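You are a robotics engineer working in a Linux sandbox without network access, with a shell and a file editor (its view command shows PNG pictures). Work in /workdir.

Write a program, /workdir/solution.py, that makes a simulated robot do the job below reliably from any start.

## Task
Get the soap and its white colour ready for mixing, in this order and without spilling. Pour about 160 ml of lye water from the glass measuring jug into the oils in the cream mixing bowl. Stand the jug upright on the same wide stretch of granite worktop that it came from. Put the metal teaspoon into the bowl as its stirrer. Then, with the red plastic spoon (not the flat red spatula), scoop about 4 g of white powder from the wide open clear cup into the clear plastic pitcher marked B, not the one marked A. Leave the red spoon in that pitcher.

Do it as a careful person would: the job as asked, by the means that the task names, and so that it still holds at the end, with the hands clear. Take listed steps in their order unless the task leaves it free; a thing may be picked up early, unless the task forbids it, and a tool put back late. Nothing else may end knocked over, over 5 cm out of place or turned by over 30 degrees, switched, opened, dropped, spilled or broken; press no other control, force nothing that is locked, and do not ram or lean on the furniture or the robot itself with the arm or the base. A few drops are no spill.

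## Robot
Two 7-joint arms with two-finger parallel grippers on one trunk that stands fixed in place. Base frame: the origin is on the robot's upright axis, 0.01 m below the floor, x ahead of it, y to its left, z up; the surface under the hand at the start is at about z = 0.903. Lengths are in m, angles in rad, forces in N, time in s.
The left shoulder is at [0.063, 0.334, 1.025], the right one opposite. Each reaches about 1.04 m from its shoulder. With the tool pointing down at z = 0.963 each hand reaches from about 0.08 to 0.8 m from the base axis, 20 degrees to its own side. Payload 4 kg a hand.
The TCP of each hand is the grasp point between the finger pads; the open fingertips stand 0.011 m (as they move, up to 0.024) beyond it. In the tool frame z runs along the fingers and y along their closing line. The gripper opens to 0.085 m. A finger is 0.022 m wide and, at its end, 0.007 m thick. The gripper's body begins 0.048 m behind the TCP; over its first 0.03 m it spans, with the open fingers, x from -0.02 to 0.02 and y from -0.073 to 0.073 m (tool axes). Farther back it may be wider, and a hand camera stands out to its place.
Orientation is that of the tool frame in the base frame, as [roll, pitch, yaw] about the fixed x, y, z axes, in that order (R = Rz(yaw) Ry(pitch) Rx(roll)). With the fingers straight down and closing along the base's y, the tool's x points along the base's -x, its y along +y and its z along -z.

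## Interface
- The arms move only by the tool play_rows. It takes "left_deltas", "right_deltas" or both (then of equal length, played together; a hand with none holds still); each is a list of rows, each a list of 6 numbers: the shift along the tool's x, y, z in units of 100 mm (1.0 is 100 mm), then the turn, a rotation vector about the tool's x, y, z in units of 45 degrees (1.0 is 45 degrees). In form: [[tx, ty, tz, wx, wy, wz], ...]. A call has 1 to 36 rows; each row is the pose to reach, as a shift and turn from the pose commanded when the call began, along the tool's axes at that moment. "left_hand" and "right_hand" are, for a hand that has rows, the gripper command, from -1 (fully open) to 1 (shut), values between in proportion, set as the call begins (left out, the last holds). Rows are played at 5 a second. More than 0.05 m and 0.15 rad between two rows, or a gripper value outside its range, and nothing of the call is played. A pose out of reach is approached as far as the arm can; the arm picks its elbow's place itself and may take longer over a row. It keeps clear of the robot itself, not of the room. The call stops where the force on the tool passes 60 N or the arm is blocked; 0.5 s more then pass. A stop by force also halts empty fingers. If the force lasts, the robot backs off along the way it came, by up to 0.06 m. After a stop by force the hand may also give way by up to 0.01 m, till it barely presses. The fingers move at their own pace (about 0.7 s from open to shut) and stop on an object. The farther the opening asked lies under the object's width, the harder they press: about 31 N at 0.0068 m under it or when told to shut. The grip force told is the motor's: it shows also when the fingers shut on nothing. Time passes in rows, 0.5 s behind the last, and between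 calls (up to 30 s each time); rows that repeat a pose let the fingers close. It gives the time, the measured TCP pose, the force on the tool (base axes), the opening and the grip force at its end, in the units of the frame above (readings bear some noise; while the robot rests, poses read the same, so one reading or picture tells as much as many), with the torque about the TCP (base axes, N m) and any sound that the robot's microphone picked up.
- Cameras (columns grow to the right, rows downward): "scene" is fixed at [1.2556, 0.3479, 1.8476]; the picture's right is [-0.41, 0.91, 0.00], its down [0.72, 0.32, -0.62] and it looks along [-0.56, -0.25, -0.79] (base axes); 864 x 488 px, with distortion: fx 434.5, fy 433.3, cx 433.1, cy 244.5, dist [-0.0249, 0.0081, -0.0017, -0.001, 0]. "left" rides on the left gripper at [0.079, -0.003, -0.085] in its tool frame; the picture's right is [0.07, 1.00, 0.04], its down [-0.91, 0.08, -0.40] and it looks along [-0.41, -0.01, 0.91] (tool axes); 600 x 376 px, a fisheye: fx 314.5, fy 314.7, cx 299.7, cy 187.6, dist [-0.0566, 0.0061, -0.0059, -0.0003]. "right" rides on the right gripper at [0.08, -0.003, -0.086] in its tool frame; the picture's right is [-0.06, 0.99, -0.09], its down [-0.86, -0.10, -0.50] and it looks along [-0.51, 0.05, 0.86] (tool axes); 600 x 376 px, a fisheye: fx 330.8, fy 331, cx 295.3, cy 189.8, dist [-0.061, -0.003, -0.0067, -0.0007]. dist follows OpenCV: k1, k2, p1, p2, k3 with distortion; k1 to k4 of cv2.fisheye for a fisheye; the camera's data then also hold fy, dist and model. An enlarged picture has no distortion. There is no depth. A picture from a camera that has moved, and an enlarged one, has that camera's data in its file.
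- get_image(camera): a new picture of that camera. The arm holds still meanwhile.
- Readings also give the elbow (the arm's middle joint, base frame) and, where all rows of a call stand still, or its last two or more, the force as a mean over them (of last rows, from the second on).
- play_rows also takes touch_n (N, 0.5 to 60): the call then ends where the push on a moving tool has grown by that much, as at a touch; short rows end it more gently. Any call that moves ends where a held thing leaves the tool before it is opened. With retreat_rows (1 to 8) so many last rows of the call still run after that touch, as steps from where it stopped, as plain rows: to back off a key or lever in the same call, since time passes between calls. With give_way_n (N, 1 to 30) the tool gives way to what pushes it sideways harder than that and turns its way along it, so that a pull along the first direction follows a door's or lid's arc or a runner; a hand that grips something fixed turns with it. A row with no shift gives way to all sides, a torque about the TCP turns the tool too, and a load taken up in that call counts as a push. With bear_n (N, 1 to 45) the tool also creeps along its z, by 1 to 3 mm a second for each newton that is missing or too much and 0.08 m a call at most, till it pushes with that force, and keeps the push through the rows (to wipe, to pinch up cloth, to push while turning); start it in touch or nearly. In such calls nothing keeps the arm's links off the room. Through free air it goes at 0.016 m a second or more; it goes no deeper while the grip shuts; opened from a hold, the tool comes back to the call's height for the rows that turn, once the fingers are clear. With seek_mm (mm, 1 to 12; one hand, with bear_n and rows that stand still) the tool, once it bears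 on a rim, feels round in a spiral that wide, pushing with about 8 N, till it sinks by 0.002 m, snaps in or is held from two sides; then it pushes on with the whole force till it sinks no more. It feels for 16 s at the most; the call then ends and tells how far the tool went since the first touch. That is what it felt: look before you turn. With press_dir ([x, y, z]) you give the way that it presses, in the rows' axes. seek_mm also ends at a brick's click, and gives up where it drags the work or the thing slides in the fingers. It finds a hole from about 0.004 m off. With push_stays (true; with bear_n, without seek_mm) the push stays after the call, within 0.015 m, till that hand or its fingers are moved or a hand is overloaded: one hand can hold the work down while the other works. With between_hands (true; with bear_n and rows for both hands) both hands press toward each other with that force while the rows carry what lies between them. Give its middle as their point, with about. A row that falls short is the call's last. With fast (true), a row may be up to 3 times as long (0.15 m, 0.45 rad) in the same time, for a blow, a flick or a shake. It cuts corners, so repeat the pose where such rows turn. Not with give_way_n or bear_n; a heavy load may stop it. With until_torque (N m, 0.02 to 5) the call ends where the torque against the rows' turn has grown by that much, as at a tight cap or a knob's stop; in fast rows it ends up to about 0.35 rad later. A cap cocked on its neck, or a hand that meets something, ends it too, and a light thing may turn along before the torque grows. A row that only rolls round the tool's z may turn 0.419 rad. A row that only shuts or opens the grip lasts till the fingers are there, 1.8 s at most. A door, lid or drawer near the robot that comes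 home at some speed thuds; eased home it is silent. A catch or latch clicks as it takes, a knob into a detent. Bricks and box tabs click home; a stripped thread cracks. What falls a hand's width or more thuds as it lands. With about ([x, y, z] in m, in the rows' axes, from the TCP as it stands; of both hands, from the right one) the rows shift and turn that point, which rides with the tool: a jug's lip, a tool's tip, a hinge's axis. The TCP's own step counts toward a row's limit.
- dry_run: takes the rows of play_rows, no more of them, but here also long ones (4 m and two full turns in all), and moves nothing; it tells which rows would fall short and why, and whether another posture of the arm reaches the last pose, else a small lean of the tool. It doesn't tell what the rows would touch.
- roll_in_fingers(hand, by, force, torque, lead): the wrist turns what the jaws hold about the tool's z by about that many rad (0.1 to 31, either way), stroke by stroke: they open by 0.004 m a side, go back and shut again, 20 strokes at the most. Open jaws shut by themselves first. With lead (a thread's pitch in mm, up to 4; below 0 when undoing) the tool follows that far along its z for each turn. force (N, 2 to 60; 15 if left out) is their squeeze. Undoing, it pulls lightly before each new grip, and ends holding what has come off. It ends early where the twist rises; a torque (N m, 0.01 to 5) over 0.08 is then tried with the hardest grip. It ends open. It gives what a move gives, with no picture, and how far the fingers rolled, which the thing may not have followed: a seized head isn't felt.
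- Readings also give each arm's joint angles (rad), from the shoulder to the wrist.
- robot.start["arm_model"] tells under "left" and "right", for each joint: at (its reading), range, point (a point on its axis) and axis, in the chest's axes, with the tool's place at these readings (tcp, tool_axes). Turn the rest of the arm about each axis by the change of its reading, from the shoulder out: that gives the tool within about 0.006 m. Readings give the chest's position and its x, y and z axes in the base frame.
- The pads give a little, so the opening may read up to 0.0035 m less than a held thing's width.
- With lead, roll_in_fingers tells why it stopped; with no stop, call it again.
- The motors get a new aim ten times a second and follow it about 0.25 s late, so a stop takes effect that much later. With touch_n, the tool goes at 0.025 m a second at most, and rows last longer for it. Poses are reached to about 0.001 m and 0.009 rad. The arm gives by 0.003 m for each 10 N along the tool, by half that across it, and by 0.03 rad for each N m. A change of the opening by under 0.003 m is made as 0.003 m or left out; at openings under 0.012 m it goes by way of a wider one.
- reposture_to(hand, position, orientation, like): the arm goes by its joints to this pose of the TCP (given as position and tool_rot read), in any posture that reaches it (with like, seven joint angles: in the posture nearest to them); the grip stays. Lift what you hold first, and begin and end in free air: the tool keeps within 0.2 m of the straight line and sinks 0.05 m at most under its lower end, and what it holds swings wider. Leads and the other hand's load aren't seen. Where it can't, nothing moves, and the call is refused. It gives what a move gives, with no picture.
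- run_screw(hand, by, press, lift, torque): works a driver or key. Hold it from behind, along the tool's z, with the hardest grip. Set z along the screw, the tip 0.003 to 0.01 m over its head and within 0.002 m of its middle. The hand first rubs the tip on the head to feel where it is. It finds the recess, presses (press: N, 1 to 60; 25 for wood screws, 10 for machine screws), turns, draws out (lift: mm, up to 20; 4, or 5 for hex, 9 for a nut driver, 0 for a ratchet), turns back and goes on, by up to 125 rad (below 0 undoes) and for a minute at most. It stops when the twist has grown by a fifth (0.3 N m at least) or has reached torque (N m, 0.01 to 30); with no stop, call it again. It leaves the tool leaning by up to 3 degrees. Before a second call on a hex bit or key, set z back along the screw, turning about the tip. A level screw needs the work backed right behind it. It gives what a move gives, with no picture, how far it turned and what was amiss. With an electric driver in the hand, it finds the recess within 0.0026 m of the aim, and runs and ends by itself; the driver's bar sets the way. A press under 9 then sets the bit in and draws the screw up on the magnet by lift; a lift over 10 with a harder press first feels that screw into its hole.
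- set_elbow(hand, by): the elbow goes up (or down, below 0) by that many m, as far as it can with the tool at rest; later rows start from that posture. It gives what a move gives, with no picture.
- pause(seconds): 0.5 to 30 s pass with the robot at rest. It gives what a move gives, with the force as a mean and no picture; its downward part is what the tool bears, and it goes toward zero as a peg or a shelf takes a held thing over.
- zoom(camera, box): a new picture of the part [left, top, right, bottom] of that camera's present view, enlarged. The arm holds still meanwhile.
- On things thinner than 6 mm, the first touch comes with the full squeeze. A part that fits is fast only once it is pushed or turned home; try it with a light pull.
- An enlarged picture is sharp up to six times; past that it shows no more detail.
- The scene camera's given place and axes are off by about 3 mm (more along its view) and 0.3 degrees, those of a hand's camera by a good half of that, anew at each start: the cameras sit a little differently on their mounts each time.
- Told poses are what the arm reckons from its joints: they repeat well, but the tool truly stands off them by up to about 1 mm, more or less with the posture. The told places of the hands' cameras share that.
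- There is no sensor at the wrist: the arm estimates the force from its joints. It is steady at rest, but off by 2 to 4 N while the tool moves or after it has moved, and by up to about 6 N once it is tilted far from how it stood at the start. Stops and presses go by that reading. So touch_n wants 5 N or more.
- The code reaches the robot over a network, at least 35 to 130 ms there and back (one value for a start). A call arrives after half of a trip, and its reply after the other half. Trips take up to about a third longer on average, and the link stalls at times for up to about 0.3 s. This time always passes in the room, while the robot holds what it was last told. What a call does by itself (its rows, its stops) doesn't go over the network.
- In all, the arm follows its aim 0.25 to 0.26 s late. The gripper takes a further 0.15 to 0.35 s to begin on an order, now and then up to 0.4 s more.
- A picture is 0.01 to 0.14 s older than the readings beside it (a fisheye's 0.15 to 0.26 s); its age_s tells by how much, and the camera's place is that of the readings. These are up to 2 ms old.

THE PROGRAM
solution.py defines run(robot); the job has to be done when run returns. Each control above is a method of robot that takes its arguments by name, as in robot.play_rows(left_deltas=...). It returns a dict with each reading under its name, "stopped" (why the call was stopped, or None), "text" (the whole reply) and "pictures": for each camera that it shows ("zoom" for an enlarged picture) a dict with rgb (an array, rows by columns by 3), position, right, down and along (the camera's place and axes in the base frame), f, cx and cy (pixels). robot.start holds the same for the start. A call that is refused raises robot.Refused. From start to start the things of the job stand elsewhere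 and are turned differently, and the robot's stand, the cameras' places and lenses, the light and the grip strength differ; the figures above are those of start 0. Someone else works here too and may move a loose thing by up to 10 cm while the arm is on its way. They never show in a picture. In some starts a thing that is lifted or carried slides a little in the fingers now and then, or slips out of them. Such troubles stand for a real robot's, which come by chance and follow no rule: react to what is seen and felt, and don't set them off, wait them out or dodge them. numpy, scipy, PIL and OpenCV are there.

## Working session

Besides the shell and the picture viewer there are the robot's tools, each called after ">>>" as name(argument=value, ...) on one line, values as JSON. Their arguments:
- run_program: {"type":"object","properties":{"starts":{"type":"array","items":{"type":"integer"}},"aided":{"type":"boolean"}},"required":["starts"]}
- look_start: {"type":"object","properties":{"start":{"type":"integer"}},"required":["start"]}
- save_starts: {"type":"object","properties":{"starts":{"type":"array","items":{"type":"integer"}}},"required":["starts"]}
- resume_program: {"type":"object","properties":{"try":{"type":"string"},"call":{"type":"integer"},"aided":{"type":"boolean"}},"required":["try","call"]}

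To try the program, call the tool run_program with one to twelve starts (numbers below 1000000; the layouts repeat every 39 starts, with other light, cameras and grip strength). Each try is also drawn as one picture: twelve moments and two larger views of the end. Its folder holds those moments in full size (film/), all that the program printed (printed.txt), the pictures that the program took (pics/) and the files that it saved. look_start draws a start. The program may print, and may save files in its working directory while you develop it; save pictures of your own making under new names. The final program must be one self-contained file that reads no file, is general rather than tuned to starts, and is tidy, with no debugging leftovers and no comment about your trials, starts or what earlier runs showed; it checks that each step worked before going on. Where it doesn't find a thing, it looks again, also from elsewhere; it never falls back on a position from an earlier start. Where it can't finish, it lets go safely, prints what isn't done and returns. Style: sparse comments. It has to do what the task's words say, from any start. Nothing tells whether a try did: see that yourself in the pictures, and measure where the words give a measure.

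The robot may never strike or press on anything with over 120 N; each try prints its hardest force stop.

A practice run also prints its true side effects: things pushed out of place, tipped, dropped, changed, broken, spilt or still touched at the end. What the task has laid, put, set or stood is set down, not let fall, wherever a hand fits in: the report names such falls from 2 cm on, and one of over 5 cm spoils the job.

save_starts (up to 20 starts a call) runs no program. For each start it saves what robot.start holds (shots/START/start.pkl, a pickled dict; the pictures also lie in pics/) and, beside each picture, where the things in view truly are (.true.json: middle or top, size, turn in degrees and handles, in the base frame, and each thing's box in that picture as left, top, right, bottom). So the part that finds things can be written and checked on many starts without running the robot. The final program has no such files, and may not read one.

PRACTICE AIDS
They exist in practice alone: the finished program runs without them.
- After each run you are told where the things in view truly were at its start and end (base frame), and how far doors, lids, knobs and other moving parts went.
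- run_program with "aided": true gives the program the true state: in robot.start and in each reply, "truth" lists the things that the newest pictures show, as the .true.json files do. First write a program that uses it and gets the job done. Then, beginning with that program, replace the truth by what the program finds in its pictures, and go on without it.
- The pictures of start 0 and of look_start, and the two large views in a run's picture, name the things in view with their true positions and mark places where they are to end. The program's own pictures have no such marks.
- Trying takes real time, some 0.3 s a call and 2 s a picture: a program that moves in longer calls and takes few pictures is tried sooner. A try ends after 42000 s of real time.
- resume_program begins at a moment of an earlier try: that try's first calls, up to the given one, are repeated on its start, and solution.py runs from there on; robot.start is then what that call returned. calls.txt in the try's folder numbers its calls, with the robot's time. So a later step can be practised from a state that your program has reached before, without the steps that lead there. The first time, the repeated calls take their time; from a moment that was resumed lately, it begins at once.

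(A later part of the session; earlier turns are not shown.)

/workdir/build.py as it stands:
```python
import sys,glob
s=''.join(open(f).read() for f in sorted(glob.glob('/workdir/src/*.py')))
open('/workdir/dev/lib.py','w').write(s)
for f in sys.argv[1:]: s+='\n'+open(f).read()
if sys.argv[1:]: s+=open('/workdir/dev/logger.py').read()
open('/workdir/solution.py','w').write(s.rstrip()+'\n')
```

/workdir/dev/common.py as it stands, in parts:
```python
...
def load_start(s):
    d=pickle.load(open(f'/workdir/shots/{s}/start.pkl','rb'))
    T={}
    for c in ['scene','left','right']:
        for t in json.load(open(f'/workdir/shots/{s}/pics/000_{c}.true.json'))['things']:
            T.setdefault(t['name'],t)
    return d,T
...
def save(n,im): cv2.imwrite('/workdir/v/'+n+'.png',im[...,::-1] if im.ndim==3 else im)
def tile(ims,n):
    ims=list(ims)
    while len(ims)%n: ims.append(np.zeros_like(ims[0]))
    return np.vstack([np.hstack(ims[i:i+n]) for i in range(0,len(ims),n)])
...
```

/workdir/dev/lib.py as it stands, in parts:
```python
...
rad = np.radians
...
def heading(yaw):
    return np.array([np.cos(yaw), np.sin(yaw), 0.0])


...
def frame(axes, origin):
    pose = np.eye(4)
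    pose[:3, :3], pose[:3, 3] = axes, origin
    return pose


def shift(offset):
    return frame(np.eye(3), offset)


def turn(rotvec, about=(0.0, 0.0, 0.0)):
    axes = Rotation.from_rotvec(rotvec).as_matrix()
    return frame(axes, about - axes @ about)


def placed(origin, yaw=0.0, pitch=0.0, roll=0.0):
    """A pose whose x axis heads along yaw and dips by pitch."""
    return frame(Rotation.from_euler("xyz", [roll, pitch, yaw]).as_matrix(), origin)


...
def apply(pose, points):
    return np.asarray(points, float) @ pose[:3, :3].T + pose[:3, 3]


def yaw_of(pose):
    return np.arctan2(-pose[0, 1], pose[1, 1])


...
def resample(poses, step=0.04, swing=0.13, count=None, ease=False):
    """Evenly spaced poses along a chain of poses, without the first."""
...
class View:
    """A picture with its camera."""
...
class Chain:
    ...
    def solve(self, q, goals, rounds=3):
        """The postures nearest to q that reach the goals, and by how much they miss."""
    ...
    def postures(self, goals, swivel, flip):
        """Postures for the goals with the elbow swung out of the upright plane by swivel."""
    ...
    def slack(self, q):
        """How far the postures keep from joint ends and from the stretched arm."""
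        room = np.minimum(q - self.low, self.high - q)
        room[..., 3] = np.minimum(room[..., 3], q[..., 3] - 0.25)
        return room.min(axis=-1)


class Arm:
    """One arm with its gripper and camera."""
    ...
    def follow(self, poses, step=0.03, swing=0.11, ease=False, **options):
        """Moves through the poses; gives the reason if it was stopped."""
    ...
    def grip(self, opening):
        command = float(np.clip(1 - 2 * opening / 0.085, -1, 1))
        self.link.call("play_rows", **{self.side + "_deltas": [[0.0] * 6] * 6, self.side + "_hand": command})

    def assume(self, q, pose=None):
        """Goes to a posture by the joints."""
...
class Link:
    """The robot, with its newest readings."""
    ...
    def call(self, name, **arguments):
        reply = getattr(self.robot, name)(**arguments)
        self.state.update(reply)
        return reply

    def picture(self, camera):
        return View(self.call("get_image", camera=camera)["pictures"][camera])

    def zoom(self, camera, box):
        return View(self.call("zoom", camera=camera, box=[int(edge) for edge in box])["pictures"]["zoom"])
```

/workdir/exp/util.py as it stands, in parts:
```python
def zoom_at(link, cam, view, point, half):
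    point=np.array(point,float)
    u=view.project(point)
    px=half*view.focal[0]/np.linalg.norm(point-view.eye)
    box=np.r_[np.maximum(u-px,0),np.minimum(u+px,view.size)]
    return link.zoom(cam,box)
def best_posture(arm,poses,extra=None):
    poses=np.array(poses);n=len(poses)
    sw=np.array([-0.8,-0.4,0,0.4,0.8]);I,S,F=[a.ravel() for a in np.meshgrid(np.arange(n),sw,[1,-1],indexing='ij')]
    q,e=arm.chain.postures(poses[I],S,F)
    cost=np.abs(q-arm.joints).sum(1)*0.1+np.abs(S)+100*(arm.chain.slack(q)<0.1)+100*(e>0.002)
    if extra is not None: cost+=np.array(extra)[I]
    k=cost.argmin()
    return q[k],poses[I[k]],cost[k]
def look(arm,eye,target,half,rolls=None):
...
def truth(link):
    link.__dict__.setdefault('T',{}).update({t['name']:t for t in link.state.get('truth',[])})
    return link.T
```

View /workdir/v/a.png

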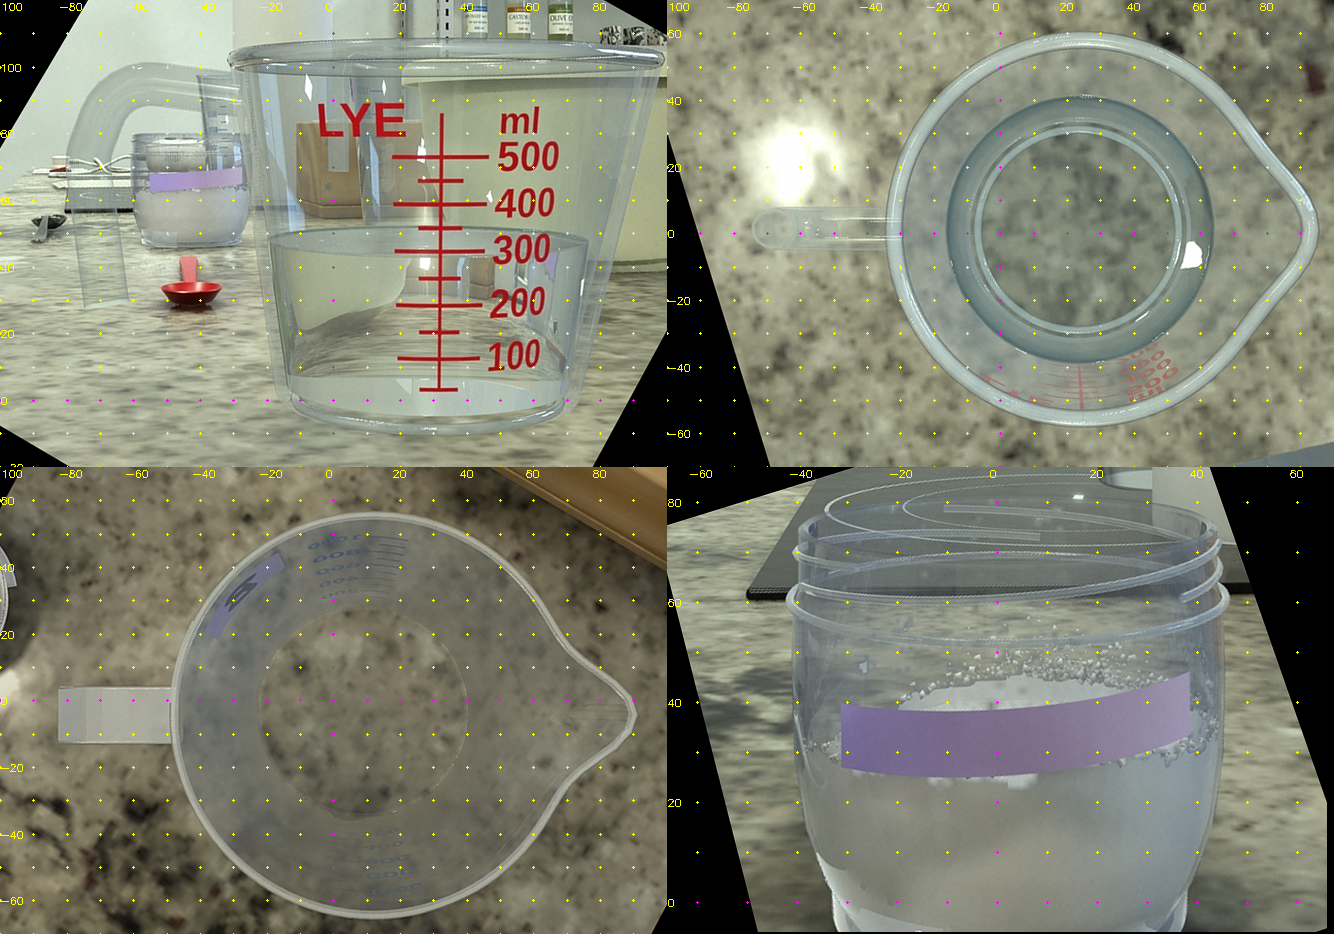

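```bash
cd /workdir
cat >> exp/util.py <<'E'
def true_pose(link,name,dx=0):
    link.zoom('scene',[300,100,600,400]); t=truth(link)[name]
    c=np.array(t['centre']);c[2]=t['foot_top_z'][0]
    return placed(c,rad(t['yaw']))@shift([dx,0,0])
def pinch(point,pitch,side):
    """tool pose in a thing's frame: z along +x dipped by pitch; side=+1 camera toward +x/up"""
    z=np.array([np.cos(pitch),0,-np.sin(pitch)]);y=-side*Y
    return frame(np.array([np.cross(y,z),y,z]).T,point)
def go(arm,pose):
    q,p,c=best_posture(arm,[pose]);arm.assume(q,p);print('go',round(c,2),q)
def show(link,arm,name,tag=''):
    t=truth(link)[name]
    print(tag,'t',link.state['time'],t['centre'],t['yaw'],'tilt',t['tilt'],t['foot_top_z'],'open',arm.opening,link.state[arm.side+'_gripper_force'],'F',arm.force,link.state[arm.side+'_moment'],{k:v for k,v in t.items() if k not in ('name','centre','size','yaw','tilt','foot_top_z','handles','box')} or '')
E
cat > exp/e2.py <<'E'
def run(robot):
    link=Link(robot);L,R=Arm(link,'left'),Arm(link,'right');T=truth(link)
    N='glass measuring jug'
    for gx,gz,pitch in [(-0.101,0.06,50),(-0.092,0.075,90),(-0.088,0.082,55),(-0.074,0.082,80),(-0.08,0.092,30),(-0.098,0.058,75)]:
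        J=true_pose(link,N,0.0255)
        G=J@pinch([gx,0,gz],rad(pitch),1)
        print('---',gx,gz,pitch)
        R.grip(0.05)
        go(R,G@shift([0,0,-0.09]))
        R.follow([G],step=0.015)
        R.grip(0);show(link,R,N,'shut')
        R.follow([shift(0.04*Z)@G],step=0.006);show(link,R,N,'lift')
        link.call('pause',seconds=5);show(link,R,N,'wait')
        zoom_at(link,'scene',View(robot.start['pictures']['scene']),G[:3,3],0.12);show(link,R,N,'zoom')
        link.picture('right')
        R.follow([G],step=0.006,touch_n=15);show(link,R,N,'down')
        R.grip(0.05);show(link,R,N,'open')
        R.follow([G@shift([0,0,-0.09])])
E
python3 build.py exp/util.py exp/e2.py
```

```text
(no output)
```

>>> run_program(starts=[15], aided=true)

```text
start 15: the program ran to its end; ended at 110 s after 51 calls; force stops 0; side effects: none; picture: runs/007_start15/film.png
truly, at the start (base frame, m): glass measuring jug middle [0.428, -0.441, 0.945], turned -35.0 degrees; mixing bowl middle [0.573, -0.113, 0.953], turned 174.0 degrees; teaspoon middle [0.298, 0.11, 0.9], turned 148.0 degrees; plastic spoon middle [0.257, -0.321, 0.896], turned 71.0 degrees; clear powder cup middle [0.491, 0.188, 0.931], turned -91.0 degrees; plastic pitcher middle [0.683, 0.099, 0.961], turned 145.0 degrees
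truly, at the end (base frame, m): glass measuring jug middle [0.441, -0.452, 0.945], turned -35.0 degrees; mixing bowl middle [0.573, -0.113, 0.953], turned 174.0 degrees; teaspoon middle [0.298, 0.11, 0.9], turned 148.0 degrees; plastic spoon middle [0.257, -0.321, 0.896], turned 71.0 degrees; clear powder cup middle [0.491, 0.188, 0.931], turned -91.0 degrees; plastic pitcher middle [0.683, 0.099, 0.961], turned 145.0 degrees; black glove middle [0.631, -0.417, 0.903], turned -124.0 degrees
real 130 s | Refused: it found no way there; nothing moved
```

```bash
cd /workdir/dev; cat ../runs/007*/out.txt | grep -v '^zoom'
```

```text
--- -0.101 0.06 50
go 100.79 [ 0.7197 -0.3544  0.0228  2.4603  0.8331  1.0108 -1.7611]
shut t 22.5 [0.428, -0.441, 0.945] -35.0 tilt 0 [0.893, 0.996] open 0.0133 70.6 F [-0.6  0.2 -1.9] [-0.22, -0.1, -0.28] 
lift t 24.1 [0.437, -0.45, 0.953] -35.0 tilt 8 [0.89, 1.016] open 0.0133 70.5 F [-0.5  0.2 -4.2] [0.06, 0.04, -0.17] 
wait t 29.6 [0.437, -0.45, 0.953] -35.0 tilt 8 [0.89, 1.016] open 0.0133 70.7 F [ 0.2  0.7 -3.1] [-0.11, 0.08, -0.33] 
down t 31.7 [0.443, -0.452, 0.945] -35.0 tilt 5 [0.887, 1.004] open 0.0133 71.0 F [-0.8 -1.3  4.2] [-0.19, -0.34, -0.13] 
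open t 35.3 [0.444, -0.452, 0.945] -35.0 tilt 0 [0.893, 0.996] open 0.0507 0.0 F [-0.3 -1.4 -1.5] [-0.04, 0.0, -0.16] 
--- -0.092 0.075 90
go 0.37 [-0.2451  0.0834  0.0084  1.7336 -0.0007  1.3247 -0.3571]
shut t 45.9 [0.444, -0.453, 0.945] -35.0 tilt 0 [0.893, 0.996] open 0.0133 70.4 F [-0.4  0.3  1.1] [-0.25, -0.06, -0.02] 
lift t 47.8 [0.44, -0.449, 0.962] -35.0 tilt 18 [0.887, 1.038] open 0.0133 70.0 F [-0.3  0.1 -4.8] [-0.04, 0.12, -0.03] 
wait t 53.4 [0.44, -0.449, 0.962] -35.0 tilt 18 [0.887, 1.038] open 0.0133 70.9 F [ 0.1  0.  -4.2] [-0.01, 0.14, -0.02] 
down t 55.6 [0.445, -0.452, 0.945] -35.0 tilt 0 [0.893, 0.997] open 0.0133 70.3 F [-0.2  0.5 -0.6] [-0.32, -0.21, -0.03] 
open t 58.6 [0.444, -0.452, 0.945] -35.0 tilt 0 [0.893, 0.996] open 0.0503 0.0 F [ 0.2 -0.3 -1.1] [0.11, 0.02, 0.01] 
--- -0.088 0.082 55
go 0.36 [ 0.3326 -0.3365  0.0247  2.2978  0.6402  0.887  -1.2581]
shut t 69.2 [0.443, -0.453, 0.945] -35.0 tilt 0 [0.893, 0.996] open 0.0129 70.7 F [-0.3 -1.8 -0.4] [0.1, 0.13, -0.01] 
lift t 71.2 [0.43, -0.443, 0.963] -35.0 tilt 20 [0.886, 1.041] open 0.0126 70.6 F [-0.3 -0.9 -8.3] [0.26, 0.14, -0.09] 
wait t 76.7 [0.43, -0.443, 0.963] -35.0 tilt 20 [0.886, 1.041] open 0.0126 70.5 F [-0.5 -1.3 -7.5] [0.26, 0.08, -0.09] 
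down t 79.0 [0.442, -0.452, 0.946] -35.0 tilt 1 [0.892, 1.0] open 0.0126 70.6 F [-1.6 -1.3 -0.2] [-0.28, -0.65, -0.05] 
open t 82.8 [0.442, -0.452, 0.945] -35.0 tilt 0 [0.893, 0.996] open 0.05 0.0 F [ 0.6  0.2 -1.3] [0.05, 0.13, -0.31] 
--- -0.074 0.082 80
go 0.28 [-0.18   -0.0342  0.012   1.8521  0.0774  1.1651 -0.4435]
shut t 94.1 [0.441, -0.452, 0.946] -35.0 tilt 1 [0.892, 0.999] open 0.0178 63.8 F [-0.3  0.2 -0.9] [-0.1, -0.02, 0.0] 
lift t 96.0 [0.433, -0.446, 0.978] -35.0 tilt 14 [0.908, 1.049] open 0.017 63.8 F [ 0.  -0.4 -7.6] [0.26, 0.18, -0.01] 
wait t 101.6 [0.433, -0.446, 0.979] -35.0 tilt 14 [0.909, 1.05] open 0.017 63.5 F [-0.1 -0.7 -8.3] [0.31, 0.14, -0.16] 
down t 104.7 [0.442, -0.453, 0.946] -35.0 tilt 1 [0.892, 0.999] open 0.0166 63.4 F [-0.8 -0.2 -3.8] [-0.12, -0.12, -0.15] 
open t 106.9 [0.441, -0.452, 0.945] -35.0 tilt 0 [0.893, 0.996] open 0.05 0.1 F [-0.8 -0.3 -1. ] [0.03, -0.04, -0.07] 
--- -0.08 0.092 30
   [refused] 50 reposture_to it found no way there; nothing moved
Traceback (most recent call last):
  File "solution.py", line 367, in run
    try: _run(_R)
         ~~~~^^^^
  File "solution.py", line 328, in run
    go(R,G@shift([0,0,-0.09]))
    ~~^^^^^^^^^^^^^^^^^^^^^^^^
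  File "solution.py", line 315, in go
    q,p,c=best_posture(arm,[pose]);arm.assume(q,p);print('go',round(c,2),q)
                                   ~~~~~~~~~~^^^^^
  File "solution.py", line 253, in assume
    return self.link.call("reposture_to", hand=self.side, position=pose[:3, 3].tolist(),
           ~~~~~~~~~~~~~~^^^^^^^^^^^^^^^^^^^^^^^^^^^^^^^^^^^^^^^^^^^^^^^^^^^^^^^^^^^^^^^
  File "solution.py", line 265, in call
    reply = getattr(self.robot, name)(**arguments)
  File "solution.py", line 352, in f
    rep = getattr(self._r, name)(**kw)
Refused: it found no way there; nothing moved
```

```bash
cd /workdir; cat > exp/e2.py <<'E'
def run(robot):
    link=Link(robot);L,R=Arm(link,'left'),Arm(link,'right');T=truth(link)
    N='glass measuring jug'
    sc=View(robot.start['pictures']['scene'])
    span=lambda gx,gz,p: pinch([gx,0,gz],rad(p),1)@turn(Z*np.pi/2)
    side=lambda gz,p: turn(X*rad(-8),np.array([0,0.0545,gz]))@pinch([0,0.0545,gz],rad(p),1)
    for tag,g,op in [('span81',span(-0.081,0.086,81),0.085),('span70',span(-0.081,0.088,70),0.085),('span60',span(-0.082,0.086,60),0.085),('side60',side(0.092,60),0.04)]:
        J=true_pose(link,N,0.0255)
        G=J@g
        print('---',tag)
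        R.grip(op)
        go(R,G@shift([0,0,-0.09]))
        R.follow([G],step=0.015);show(link,R,N,'at')
        R.grip(0);show(link,R,N,'shut')
        U=shift(0.06*Z)@G
        R.follow([U],step=0.006);show(link,R,N,'lift')
        link.call('pause',seconds=5);show(link,R,N,'wait')
        zoom_at(link,'scene',sc,U[:3,3],0.12)
        link.picture('right')
        R.follow([turn(J[:3,1]*rad(30),apply(J,[0.06,0,0.16]))@U],swing=0.05);show(link,R,N,'tilt30')
        R.follow([U],swing=0.05);show(link,R,N,'back')
        R.follow([G],step=0.006,touch_n=15);show(link,R,N,'down')
        R.grip(op);show(link,R,N,'open')
        R.follow([G@shift([0,0,-0.09])])
E
python3 build.py exp/util.py exp/e2.py
```

```text
(no output)
```

>>> run_program(starts=[15], aided=true)

```text
start 15: the program ran to its end; ended at 134 s after 56 calls; force stops 0; side effects: none; picture: runs/008_start15/film.png
truly, at the start (base frame, m): glass measuring jug middle [0.428, -0.441, 0.945], turned -35.0 degrees; mixing bowl middle [0.573, -0.113, 0.953], turned 174.0 degrees; teaspoon middle [0.298, 0.11, 0.9], turned 148.0 degrees; plastic spoon middle [0.257, -0.321, 0.896], turned 71.0 degrees; clear powder cup middle [0.491, 0.188, 0.931], turned -91.0 degrees; plastic pitcher middle [0.683, 0.099, 0.961], turned 145.0 degrees
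truly, at the end (base frame, m): glass measuring jug middle [0.431, -0.441, 0.945], turned -34.0 degrees; mixing bowl middle [0.573, -0.113, 0.953], turned 174.0 degrees; teaspoon middle [0.298, 0.11, 0.9], turned 148.0 degrees; plastic spoon middle [0.257, -0.321, 0.896], turned 71.0 degrees; clear powder cup middle [0.491, 0.188, 0.931], turned -91.0 degrees; plastic pitcher middle [0.683, 0.099, 0.961], turned 145.0 degrees; black glove middle [0.631, -0.417, 0.903], turned -124.0 degrees; funnel middle [0.8, -0.31, 0.954], turned -124.0 degrees; small mica pot middle [0.747, -0.172, 0.913], turned 142.0 degrees
truly, parts that move: top tool chest drawer slides from 0 (shut) to 462 (open) mm: 0 at the start, 0 to 0 on the way, 0 at the end
real 282 s | open t 132.6 [0.431, -0.441, 0.945] -34.0 tilt 0 [0.893, 0.996] open 0.0403 0.0 F [-0.3 -0.8 -2.1] [0.21, -0.24, -0.14]
```

```bash
cd /workdir/dev; cat ../runs/008*/out.txt | cut -c1-135;  python3 -c "
from common import *
a=[cv2.imread(f)[55:431,132:732,::-1] for f in sorted(glob.glob('../runs/008*/pics/*zoom.png'))][1::2]
b=[cv2.imread(f)[...,::-1] for f in sorted(glob.glob('../runs/008*/pics/*right.png'))][1:]
save('b',tile([a[0],b[0],a[2],b[2]],2))
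"
```

```text
--- span81
go 0.68 [-0.1482 -0.0752  0.0133  1.8732  0.074   1.2029 -2.0417]
at t 17.9 [0.428, -0.441, 0.945] -35.0 tilt 0 [0.893, 0.996] open 0.0851 0.0 F [-1.  -1.  -1.2] [-0.01, -0.04, 0.02] 
shut t 20.3 [0.426, -0.439, 0.945] -35.0 tilt 0 [0.893, 0.996] open 0.0611 69.5 F [-0.1 -0.5  1.3] [0.11, -0.11, -0.07] 
lift t 22.9 [0.426, -0.439, 1.003] -35.0 tilt 0 [0.951, 1.055] open 0.0611 69.0 F [ 0.  -0.8 -7.1] [0.39, 0.46, -0.02] 
wait t 28.4 [0.426, -0.439, 1.003] -35.0 tilt 0 [0.951, 1.055] open 0.0611 69.3 F [-0.2 -0.9 -7.1] [0.41, 0.46, -0.02] 
tilt30 t 31.3 [0.417, -0.433, 1.056] -35.0 tilt 29 [0.97, 1.142] open 0.0611 69.4 F [ 0.3  0.  -8.6] [0.0, 0.37, -0.01] 
back t 34.1 [0.426, -0.437, 1.003] -35.0 tilt 1 [0.95, 1.056] open 0.0611 69.2 F [ 0.5 -0.7 -7.3] [0.33, 0.47, 0.03] 
down t 37.0 [0.427, -0.441, 0.945] -35.0 tilt 0 [0.892, 0.997] open 0.0611 69.6 F [-1.3  0.4 -7.2] [0.11, 0.3, 0.03] 
open t 39.4 [0.428, -0.44, 0.945] -35.0 tilt 0 [0.893, 0.996] open 0.0851 0.0 F [-1.  -0.1 -0.8] [-0.17, -0.1, 0.01] 
--- span70
go 0.1 [ 0.0213 -0.2252  0.0197  2.0485  0.235   1.0409 -2.2737]
at t 45.9 [0.428, -0.44, 0.945] -35.0 tilt 0 [0.893, 0.996] open 0.0851 0.0 F [-0.7 -0.1  0. ] [0.03, -0.14, -0.14] 
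shut t 48.2 [0.429, -0.441, 0.945] -36.0 tilt 2 [0.89, 1.0] open 0.0636 65.0 F [-1.1 -1.4 -0.9] [0.16, -0.14, -0.22] 
lift t 51.0 [0.429, -0.44, 1.006] -35.0 tilt 3 [0.95, 1.061] open 0.0636 64.9 F [-0.2  0.6 -7.8] [0.1, 0.48, -0.29] 
wait t 56.8 [0.429, -0.44, 1.005] -35.0 tilt 3 [0.949, 1.061] open 0.0636 64.7 F [-0.4  0.5 -7.9] [0.11, 0.45, -0.29] 
tilt30 t 59.6 [0.42, -0.434, 1.055] -35.0 tilt 27 [0.97, 1.139] open 0.0633 64.1 F [-1.6 -0.6 -8.6] [0.2, 0.17, -0.09] 
back t 62.4 [0.428, -0.44, 1.005] -36.0 tilt 2 [0.949, 1.06] open 0.0633 63.6 F [-0.2 -1.  -7.9] [0.36, 0.48, -0.15] 
down t 66.1 [0.43, -0.441, 0.946] -35.0 tilt 3 [0.89, 1.002] open 0.0633 63.6 F [-0.4  0.  -8. ] [0.18, 0.38, -0.04] 
open t 69.2 [0.429, -0.44, 0.945] -36.0 tilt 0 [0.893, 0.996] open 0.0851 0.0 F [-0.7 -1.1 -0.5] [0.09, -0.08, -0.06] 
--- span60
go 0.14 [ 0.2739 -0.3184  0.0233  2.2109  0.4993  0.9579 -2.6806]
at t 76.2 [0.429, -0.44, 0.945] -36.0 tilt 0 [0.893, 0.996] open 0.0851 0.0 F [-0.7  0.8 -2. ] [-0.27, -0.32, -0.12] 
shut t 79.4 [0.439, -0.448, 0.95] -37.0 tilt 22 [0.871, 1.028] open 0.0551 68.9 F [ 0.2 -0.4 -1.5] [0.29, 0.58, -0.19] 
lift t 82.7 [0.437, -0.448, 1.012] -37.0 tilt 24 [0.93, 1.094] open 0.0551 68.3 F [ 0.  -0.3 -7.9] [0.23, 0.48, -0.21] 
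wait t 88.3 [0.437, -0.448, 1.012] -37.0 tilt 24 [0.93, 1.093] open 0.0551 67.8 F [-0.1 -1.1 -8.5] [0.27, 0.41, -0.08] 
tilt30 t 91.2 [0.431, -0.442, 1.054] -36.0 tilt 5 [0.994, 1.113] open 0.0544 64.0 F [ 0.4  0.1 -6.2] [0.08, 0.27, 0.05] 
back t 94.0 [0.438, -0.448, 1.009] -37.0 tilt 24 [0.928, 1.09] open 0.0544 63.4 F [-0.8  0.1 -8.6] [0.23, 0.19, -0.05] 
down t 97.7 [0.439, -0.449, 0.952] -37.0 tilt 24 [0.87, 1.033] open 0.0544 63.8 F [-0.5 -0.9 -8.5] [0.45, 0.48, -0.24] 
open t 100.8 [0.429, -0.439, 0.945] -37.0 tilt 0 [0.893, 0.996] open 0.0851 0.1 F [ 0.  -0.6 -0.7] [-0.01, 0.07, -0.07] 
--- side60
go 0.24 [ 0.2666  0.0244  0.0099  1.9301  0.5787  1.023  -1.1315]
at t 111.3 [0.429, -0.439, 0.945] -37.0 tilt 0 [0.893, 0.996] open 0.0403 0.1 F [-0.5 -0.2 -0.1] [-0.06, 0.01, -0.18] 
shut t 113.7 [0.43, -0.442, 0.945] -34.0 tilt 1 [0.892, 0.998] open 0.007 70.3 F [-0.5 -0.6 -1.2] [0.22, -0.42, 0.03] 
lift t 116.3 [0.431, -0.442, 1.005] -34.0 tilt 2 [0.951, 1.059] open 0.007 70.5 F [-0.2 -1.5 -9.4] [0.24, -0.34, -0.2] 
wait t 121.8 [0.431, -0.442, 1.005] -34.0 tilt 2 [0.951, 1.059] open 0.007 70.7 F [-0.4 -1.5 -9.3] [0.23, -0.34, -0.2] 
tilt30 t 124.7 [0.419, -0.434, 1.051] -34.0 tilt 29 [0.965, 1.138] open 0.007 70.8 F [-1.9 -0.2 -9. ] [-0.05, -0.65, -0.12] 
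back t 127.5 [0.43, -0.441, 1.006] -34.0 tilt 1 [0.952, 1.059] open 0.007 71.2 F [-0.4 -0.2 -8.1] [0.22, -0.3, -0.02] 
down t 130.4 [0.43, -0.442, 0.945] -34.0 tilt 1 [0.891, 0.999] open 0.007 71.2 F [ 0.1 -0.5 -6.1] [0.25, -0.3, -0.2] 
open t 132.6 [0.431, -0.441, 0.945] -34.0 tilt 0 [0.893, 0.996] open 0.0403 0.0 F [-0.3 -0.8 -2.1] [0.21, -0.24, -0.14] 
```

View /workdir/v/b.png

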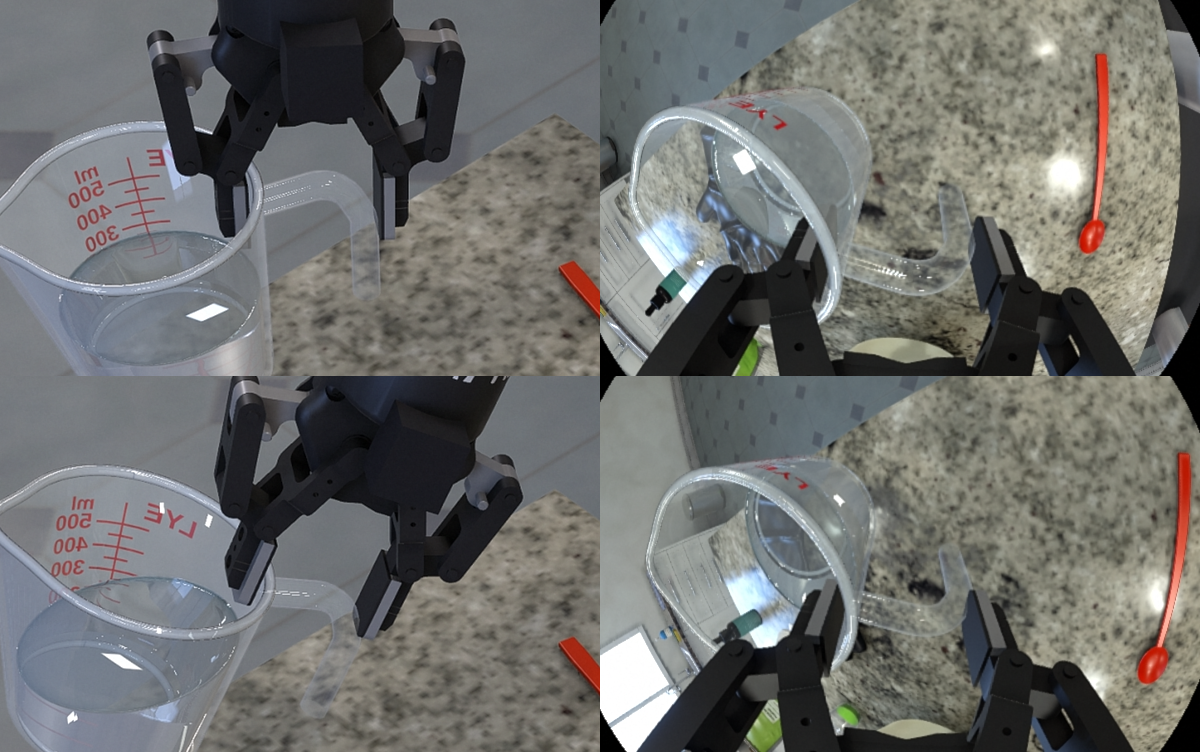

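```bash
cd /workdir
cat >> exp/util.py <<'E'
def plan(arm,routes,here=False,count=40):
    P=np.array([[r[0]]+resample(r,count=count) for r in routes]);n=len(P)
    if here:
        I=np.arange(n);S=np.zeros(n);q=np.tile(arm.joints,(n,1))
    else:
        I,S,F=[a.ravel() for a in np.meshgrid(np.arange(n),[-0.6,0,0.6],[1,-1],indexing='ij')]
        q,e=arm.chain.postures(P[I,0],S,F)
    q0=q.copy();sl=np.full(len(q),9.);er=np.zeros(len(q));Q=[];near=np.full(len(q),9.)
    for m in range(P.shape[1]):
        q,e=arm.chain.solve(q,P[I,m]);sl=np.minimum(sl,arm.chain.slack(q));er=np.maximum(er,e);Q.append(q)
        for back in (0,0.15,0.3):
            w=P[I,m,:3,3]-back*P[I,m,:3,2]
            near=np.minimum(near,np.minimum(np.hypot(w[:,0],w[:,1]),np.linalg.norm((w-arm.chain.shoulder)[:,:2],axis=1)))
    sc=np.minimum(sl,0.6)-0.2*np.abs(S)-100*(er>0.003)-10*np.maximum(0,0.18-near)
    k=sc.argmax();print('plan',I[k],S[k],round(sc[k],2),q0[k],Q[-1][k])
    return I[k],q0[k]
E
cat > exp/e3.py <<'E'
def run(robot):
    link=Link(robot);L,R=Arm(link,'left'),Arm(link,'right');T=truth(link)
    N='glass measuring jug'
    sc=View(robot.start['pictures']['scene'])
    J=true_pose(link,N,0.0255);B=true_pose(link,'mixing bowl');b=B[:3,3]
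    look(L,b+[-0.1,0.33,0.36],b+0.1*Z,0.15,rolls=[0,np.pi])
    look(R,apply(J,[0.001,0,0.38]),apply(J,[0,0,0.05]),0.08)
    routes=[];meta=[]
    lip=np.array([0.064,0,0.103])
    def pour(yaw,t):
        return placed(b-0.03*heading(yaw)+Z*np.interp(t,[0,20,45,60,80],[0.245,0.24,0.20,0.17,0.15]),yaw,rad(t))@shift(-lip)
    for s in (1,-1):
        g=pinch([-0.081,0,0.086],rad(81),1)@turn(Z*s*np.pi/2)
        for dy in rad(np.arange(-240,241,20)):
            y=yaw_of(J)+dy
            up=shift(0.142*Z)@J
            js=[shift(0.09*Z)@J,J,up]+[placed(up[:3,3]*(1-a)+a*pour(y,0)[:3,3],yaw_of(J)+a*dy) for a in (.25,.5,.75,1)]+[pour(y,t) for t in (20,45,60,72)]
            routes.append([j@g for j in js]);meta.append((g,y))
    k,q=plan(R,routes);r=routes[k];g,y=meta[k];print('yaw',np.degrees(y))
    R.assume(q,r[0]);R.follow([r[1]],step=0.015);R.grip(0);R.follow([r[2]],step=0.012,ease=True)
    R.follow(r[3:7],step=0.02,swing=0.08,ease=True)
    lv=link.picture('left');t0=0
    for t in [0,30,40,43,46,49,52,55,58,61,64]:
        R.follow([pour(y,a)@g for a in np.linspace(t0,t,4)[1:]],step=0.01,swing=0.03);t0=t
        zoom_at(link,'left',lv,b+0.12*Z,0.16)
        link.call('pause',seconds=2)
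        zoom_at(link,'scene',sc,b+0.06*Z,0.1);show(link,R,N,str(t))
        link.picture('right')
    print(link.state['truth'])
    R.follow([pour(y,a)@g for a in np.linspace(t0,0,12)[1:]],step=0.02,swing=0.08)
    R.follow(r[5:1:-1],step=0.02,swing=0.08,ease=True);R.follow([r[1]],step=0.01,ease=True);R.grip(0.085);R.follow([r[2]])
    J=true_pose(link,N,0.0255)
    look(R,apply(J,[0.001,0,0.38]),apply(J,[0,0,0.05]),0.08)
E
python3 build.py exp/util.py exp/e3.py
```

```text
(no output)
```

>>> run_program(starts=[27], aided=true)

```text
start 27: the program ran to its end; ended at 107 s after 78 calls; force stops 0; side effects: none; picture: runs/009_start27/film.png
truly, at the start (base frame, m): glass measuring jug middle [0.353, -0.379, 0.947], turned -17.0 degrees; mixing bowl middle [0.609, -0.069, 0.955], turned 175.0 degrees; teaspoon middle [0.299, 0.212, 0.902], turned 82.0 degrees; plastic spoon middle [0.356, -0.097, 0.898], turned -99.0 degrees; clear powder cup middle [0.396, 0.125, 0.933], turned -157.0 degrees; plastic pitcher middle [0.581, 0.166, 0.964], turned 28.0 degrees
truly, at the end (base frame, m): glass measuring jug middle [0.353, -0.38, 0.947], turned -17.0 degrees; mixing bowl middle [0.609, -0.069, 0.955], turned 175.0 degrees; teaspoon middle [0.299, 0.212, 0.902], turned 82.0 degrees; plastic spoon middle [0.356, -0.097, 0.898], turned -99.0 degrees; clear powder cup middle [0.396, 0.125, 0.933], turned -157.0 degrees; plastic pitcher middle [0.581, 0.166, 0.964], turned 28.0 degrees; wooden soap mould middle [0.686, 0.344, 0.939], turned 177.0 degrees; kitchen roll middle [0.572, 0.551, 1.013], turned -83.0 degrees; black glove middle [0.721, -0.362, 0.905], turned -103.0 degrees
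real 107 s | look 0.62 [ 0.3352 -0.0253  0.0095  1.5638 -2.7482 -1.6738  1.5776] [ 0.1288 -0.0027  0.1245  0.0032  0.0042 -0.0022 -0.0066] [0.0007 0.0032] 12.09999
```

```bash
cd /workdir/dev; cat ../runs/009*/out.txt | cut -c1-335;  python3 -c "
from common import *
a=[cv2.imread(f)[...,::-1] for f in sorted(glob.glob('../runs/009*/pics/*zoom.png'))]
a=[cv2.resize(i,(360,360),interpolation=cv2.INTER_AREA) for i in a if i.shape[1]==600]
save('b',tile([a[1]]+a[3:],4))
"
```

```text
look 0.42 [-0.3948  0.3593  0.005   1.8008 -1.2825  1.5101  2.0915] [ 0.0148 -0.0033  0.021   0.0052 -0.0075  0.0029  0.0065] [0.0003 0.0045] 4.7
look 0.19 [-0.545   0.2294  0.005   1.2757 -0.3212  1.887   2.3634] [ 0.009   0.0006  0.012  -0.0017 -0.0018  0.003   0.0016] [0.0004 0.002 ] 3.3999999999999995
plan 43 0.0 -100.32 [-0.0726 -0.2789  0.0179  2.0181 -3.1027 -1.2486 -1.7866] [ 0.7259  1.1317  0.7203  0.0201 -2.5843 -2.1687  0.2122]
yaw 102.99999999999999
0 t 42.2 [0.636, -0.186, 1.088] 103.0 tilt 1 [1.034, 1.142] open 0.0615 88.1 F [-0.3  0.5 -7.9] [-0.51, -0.32, -0.1] 
30 t 46.4 [0.636, -0.189, 1.094] 103.0 tilt 4 [1.036, 1.152] open 0.0615 88.2 F [-0.3  0.3 -9. ] [-0.61, -0.3, -0.28] 
40 t 50.2 [0.635, -0.19, 1.095] 103.0 tilt 6 [1.034, 1.156] open 0.0615 87.5 F [ 1.3  0.7 -8.2] [-0.65, -0.02, -0.05] 
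43 t 53.8 [0.635, -0.19, 1.094] 103.0 tilt 8 [1.031, 1.158] open 0.0615 87.6 F [-0.1  0.6 -8.2] [-0.5, -0.21, -0.05] 
46 t 57.5 [0.634, -0.191, 1.094] 103.0 tilt 9 [1.028, 1.16] open 0.0615 87.5 F [-0.7  1.4 -7.9] [-0.6, -0.24, -0.12] 
49 t 61.1 [0.633, -0.191, 1.094] 103.0 tilt 11 [1.026, 1.162] open 0.0615 87.8 F [-0.1  1.1 -7.8] [-0.61, -0.34, -0.07] 
52 t 64.7 [0.631, -0.191, 1.094] 103.0 tilt 12 [1.023, 1.164] open 0.0615 87.7 F [ 0.5  0.6 -8.9] [-0.47, -0.01, -0.15] 
55 t 68.3 [0.63, -0.191, 1.094] 103.0 tilt 14 [1.021, 1.166] open 0.0615 87.6 F [ 0.1  0.6 -7.7] [-0.53, -0.12, -0.03] 
58 t 71.9 [0.63, -0.192, 1.093] 103.0 tilt 16 [1.018, 1.168] open 0.0615 87.4 F [ 0.5  0.3 -7.3] [-0.38, -0.12, -0.12] 
61 t 75.5 [0.628, -0.192, 1.092] 103.0 tilt 17 [1.015, 1.169] open 0.0615 87.7 F [ 1.6  0.9 -7.1] [-0.36, 0.05, -0.39] 
64 t 79.2 [0.627, -0.192, 1.092] 103.0 tilt 19 [1.013, 1.17] open 0.0615 87.5 F [ 0.   1.3 -8.7] [-0.33, -0.26, -0.28] 
[{'name': 'glass measuring jug', 'centre': [0.627, -0.192, 1.092], 'size': [0.169, 0.118, 0.104], 'yaw': 103.0, 'tilt': 19, 'foot_top_z': [1.013, 1.17], 'handles': [[0.641, -0.258, 1.124]]}, {'name': 'mixing bowl', 'centre': [0.609, -0.069, 0.955], 'size': [0.235, 0.235, 0.121], 'yaw': 175.0, 'tilt': 0, 'foot_top_z': [0.895, 1.016]},
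look 0.62 [ 0.3352 -0.0253  0.0095  1.5638 -2.7482 -1.6738  1.5776] [ 0.1288 -0.0027  0.1245  0.0032  0.0042 -0.0022 -0.0066] [0.0007 0.0032] 12.099999999999994
```

View /workdir/v/b.png

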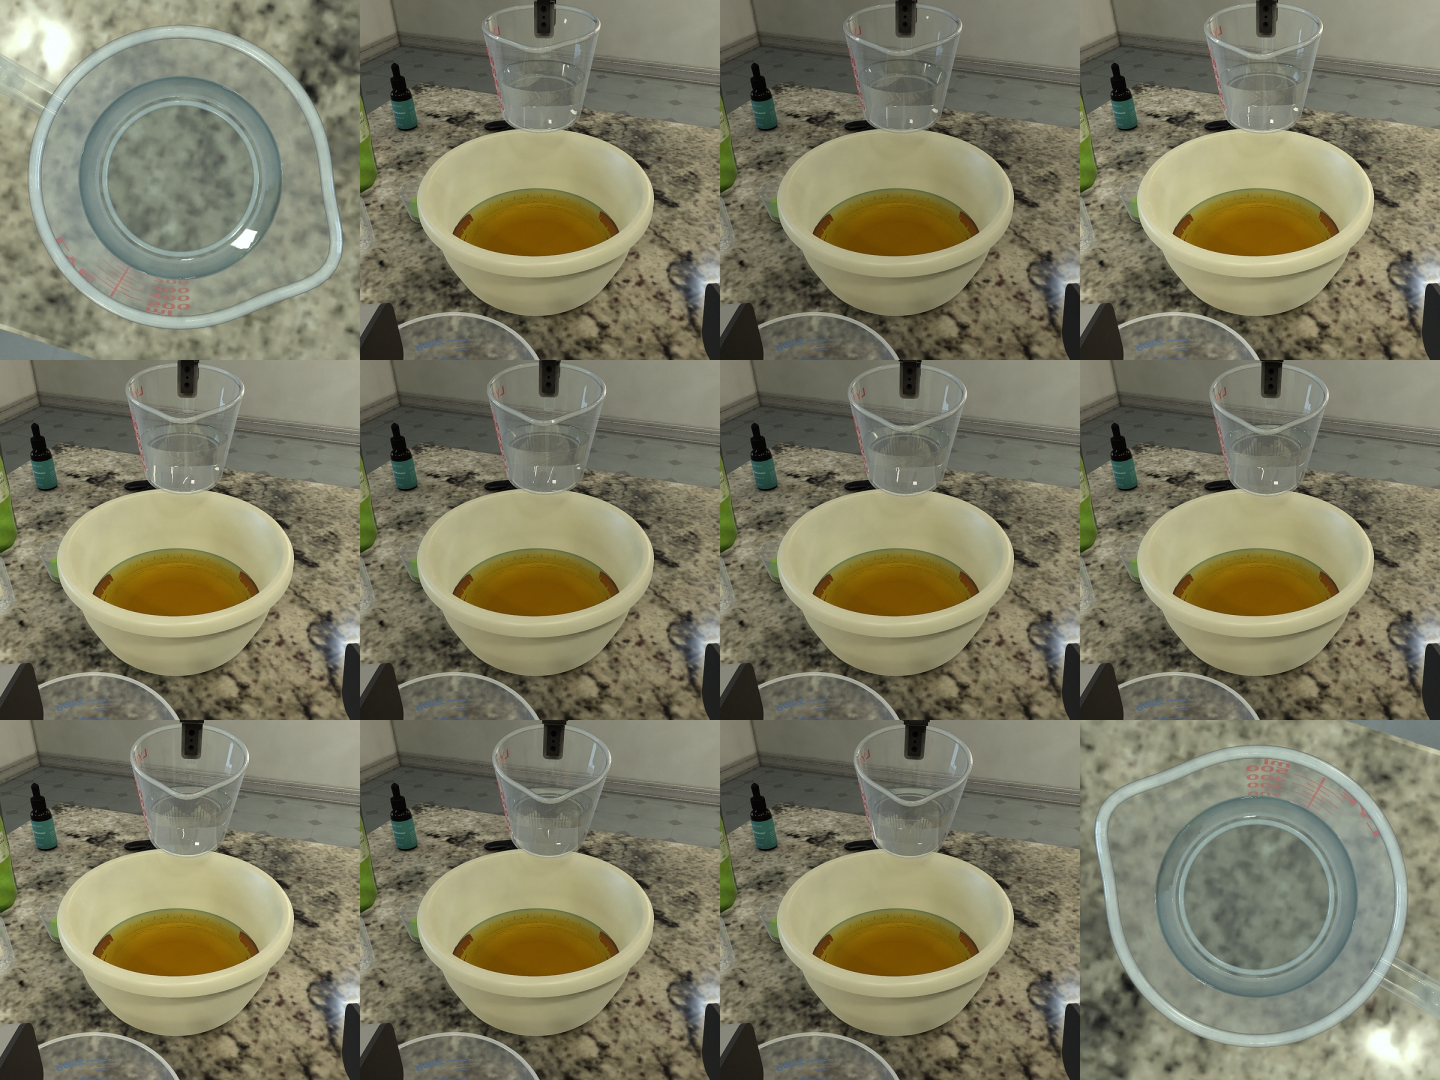

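```bash
cd /workdir
cd dev; cat > feas.py <<'E'
from common import *
from lib import *
exec(open('../exp/util.py').read())
import time
lip=np.array([0.064,0,0.103])
for s in [0,1,2,9,13,14,16,17,19,24,25,27,29,38]:
    d,T=load_start(s)
    class Rb: start=d
    R=Arm(Link(Rb),'right')
    t=T['glass measuring jug'];z=t['foot_top_z'][0];J=placed(t['centre'][:2]+[z],rad(t['yaw']))@shift([0.0255,0,0]);b=np.array(T['mixing bowl']['centre'][:2]+[z])
    def pour(yaw,t):
        return placed(b-0.02*heading(yaw)+Z*np.interp(t,[0,25,45,60,80],[0.245,0.225,0.195,0.17,0.15]),yaw,rad(t))@shift(-lip)
    print(s,round(np.linalg.norm((b-R.chain.shoulder)[:2]),2))
    for p in (70,90):
        routes=[]
        for sd in (1,-1):
          for cam in ((1,) if p<80 else (-1,)):
            g=turn(X*rad(-8*sd),np.array([0,sd*0.054,0.088]))@pinch([0,sd*0.054,0.088],rad(p),cam)
            for dy in rad(np.arange(-210,211,30)):
                y=yaw_of(J)+dy
                up=shift(0.138*Z)@J
                js=[shift(0.06*Z)@J,J,up]+[placed(up[:3,3]*(1-a)+a*pour(y,25)[:3,3],yaw_of(J)+a*dy,rad(25)*min(1,2*a)) for a in (.5,1)]+[pour(y,t) for t in (45,70)]
                routes.append([j@g for j in js])
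        print('  ',p,end=' ');plan(R,routes,count=25)
E
python3 feas.py | cut -c1-28 | paste - - -
```

```text
0 0.56	   70 plan 16 0.0 0.36 [-0.5	   90 plan 10 0.0 0.38 [-0.2
1 0.66	   70 plan 21 0.0 0.25 [ 0.2	   90 plan 19 0.0 0.38 [ 0.0
2 0.58	   70 plan 23 0.0 0.52 [-0.1	   90 plan 23 0.0 0.6 [-0.45
9 0.64	   70 plan 19 0.0 0.35 [-0.0	   90 plan 13 -0.6 0.21 [ 1.
13 0.64	   70 plan 6 0.6 -0.3 [-0.34	   90 plan 7 0.0 0.38 [-0.08
14 0.56	   70 plan 14 0.0 0.22 [ 0.7	   90 plan 3 0.0 0.46 [ 0.58
16 0.53	   70 plan 15 0.0 -0.02 [-0.	   90 plan 24 0.0 0.11 [ 0.2
17 0.74	   70 plan 23 0.0 -100.3 [ 0	   90 plan 1 0.0 -100.09 [0.
19 0.67	   70 plan 12 0.0 0.07 [ 0.9	   90 plan 0 0.0 0.35 [0.656
24 0.63	   70 plan 19 0.0 0.39 [ 0.5	   90 plan 18 0.6 0.4 [-0.61
25 0.73	   70 plan 3 0.0 -100.38 [-0	   90 plan 5 0.0 -0.23 [-0.1
27 0.61	   70 plan 12 0.0 0.37 [ 0.2	   90 plan 0 0.0 0.32 [0.108
29 0.78	   70 plan 25 0.0 -100.36 [ 	   90 plan 18 0.0 -100.33 [0
38 0.46	   70 plan 18 0.0 0.44 [-0.3	   90 plan 29 0.0 0.4 [-0.08
```

```bash
cd /workdir; python3 - <<'E'
s=open('exp/e3.py').read()
a=s.index("    def pour(");b=s.index("    k,q=plan(")
s=s[:a]+'''    def pour(yaw,t):
        return placed(b-0.02*heading(yaw)+Z*np.interp(t,[0,25,45,60,80],[0.245,0.225,0.195,0.17,0.15]),yaw,rad(t))@shift(-lip)
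    for sd in (1,-1):
        g=turn(X*rad(-8*sd),np.array([0,sd*0.054,0.088]))@pinch([0,sd*0.054,0.088],rad(90),-1)
        for dy in rad(np.arange(-210,211,15)):
            y=yaw_of(J)+dy
            up=shift(0.138*Z)@J
            js=[J,up]+[placed(up[:3,3]*(1-a)+a*pour(y,25)[:3,3],yaw_of(J)+a*dy,rad(25)*min(1,2*a)) for a in (.25,.5,.75,1)]+[pour(y,t) for t in (45,70)]
            routes.append([J@g@shift(-0.07*Z)]+[j@g for j in js]);meta.append((g,y))
'''+s[b:]
s=s.replace("R.assume(q,r[0]);","R.assume(q,r[0]);R.grip(0.04);").replace("t0=0\n","t0=25\n").replace("[0,30,40,43,46,49,52,55,58,61,64]","[30,40,43,46,49,52,55,58,61,64,67]").replace("np.linspace(t0,0,12)","np.linspace(t0,25,12)").replace("R.grip(0.085);R.follow([r[2]])","R.grip(0.04);R.follow([r[0]])").replace("    print(link.state['truth'])\n","")
s=s.replace("show(link,R,N,str(t))","show(link,R,N,str(t));print(R.joints)").replace("b+[-0.1,0.33,0.36]","b+[-0.05,0.4,0.3]")
open('exp/e3.py','w').write(s)
E
python3 build.py exp/util.py exp/e3.py
```

```text
(no output)
```

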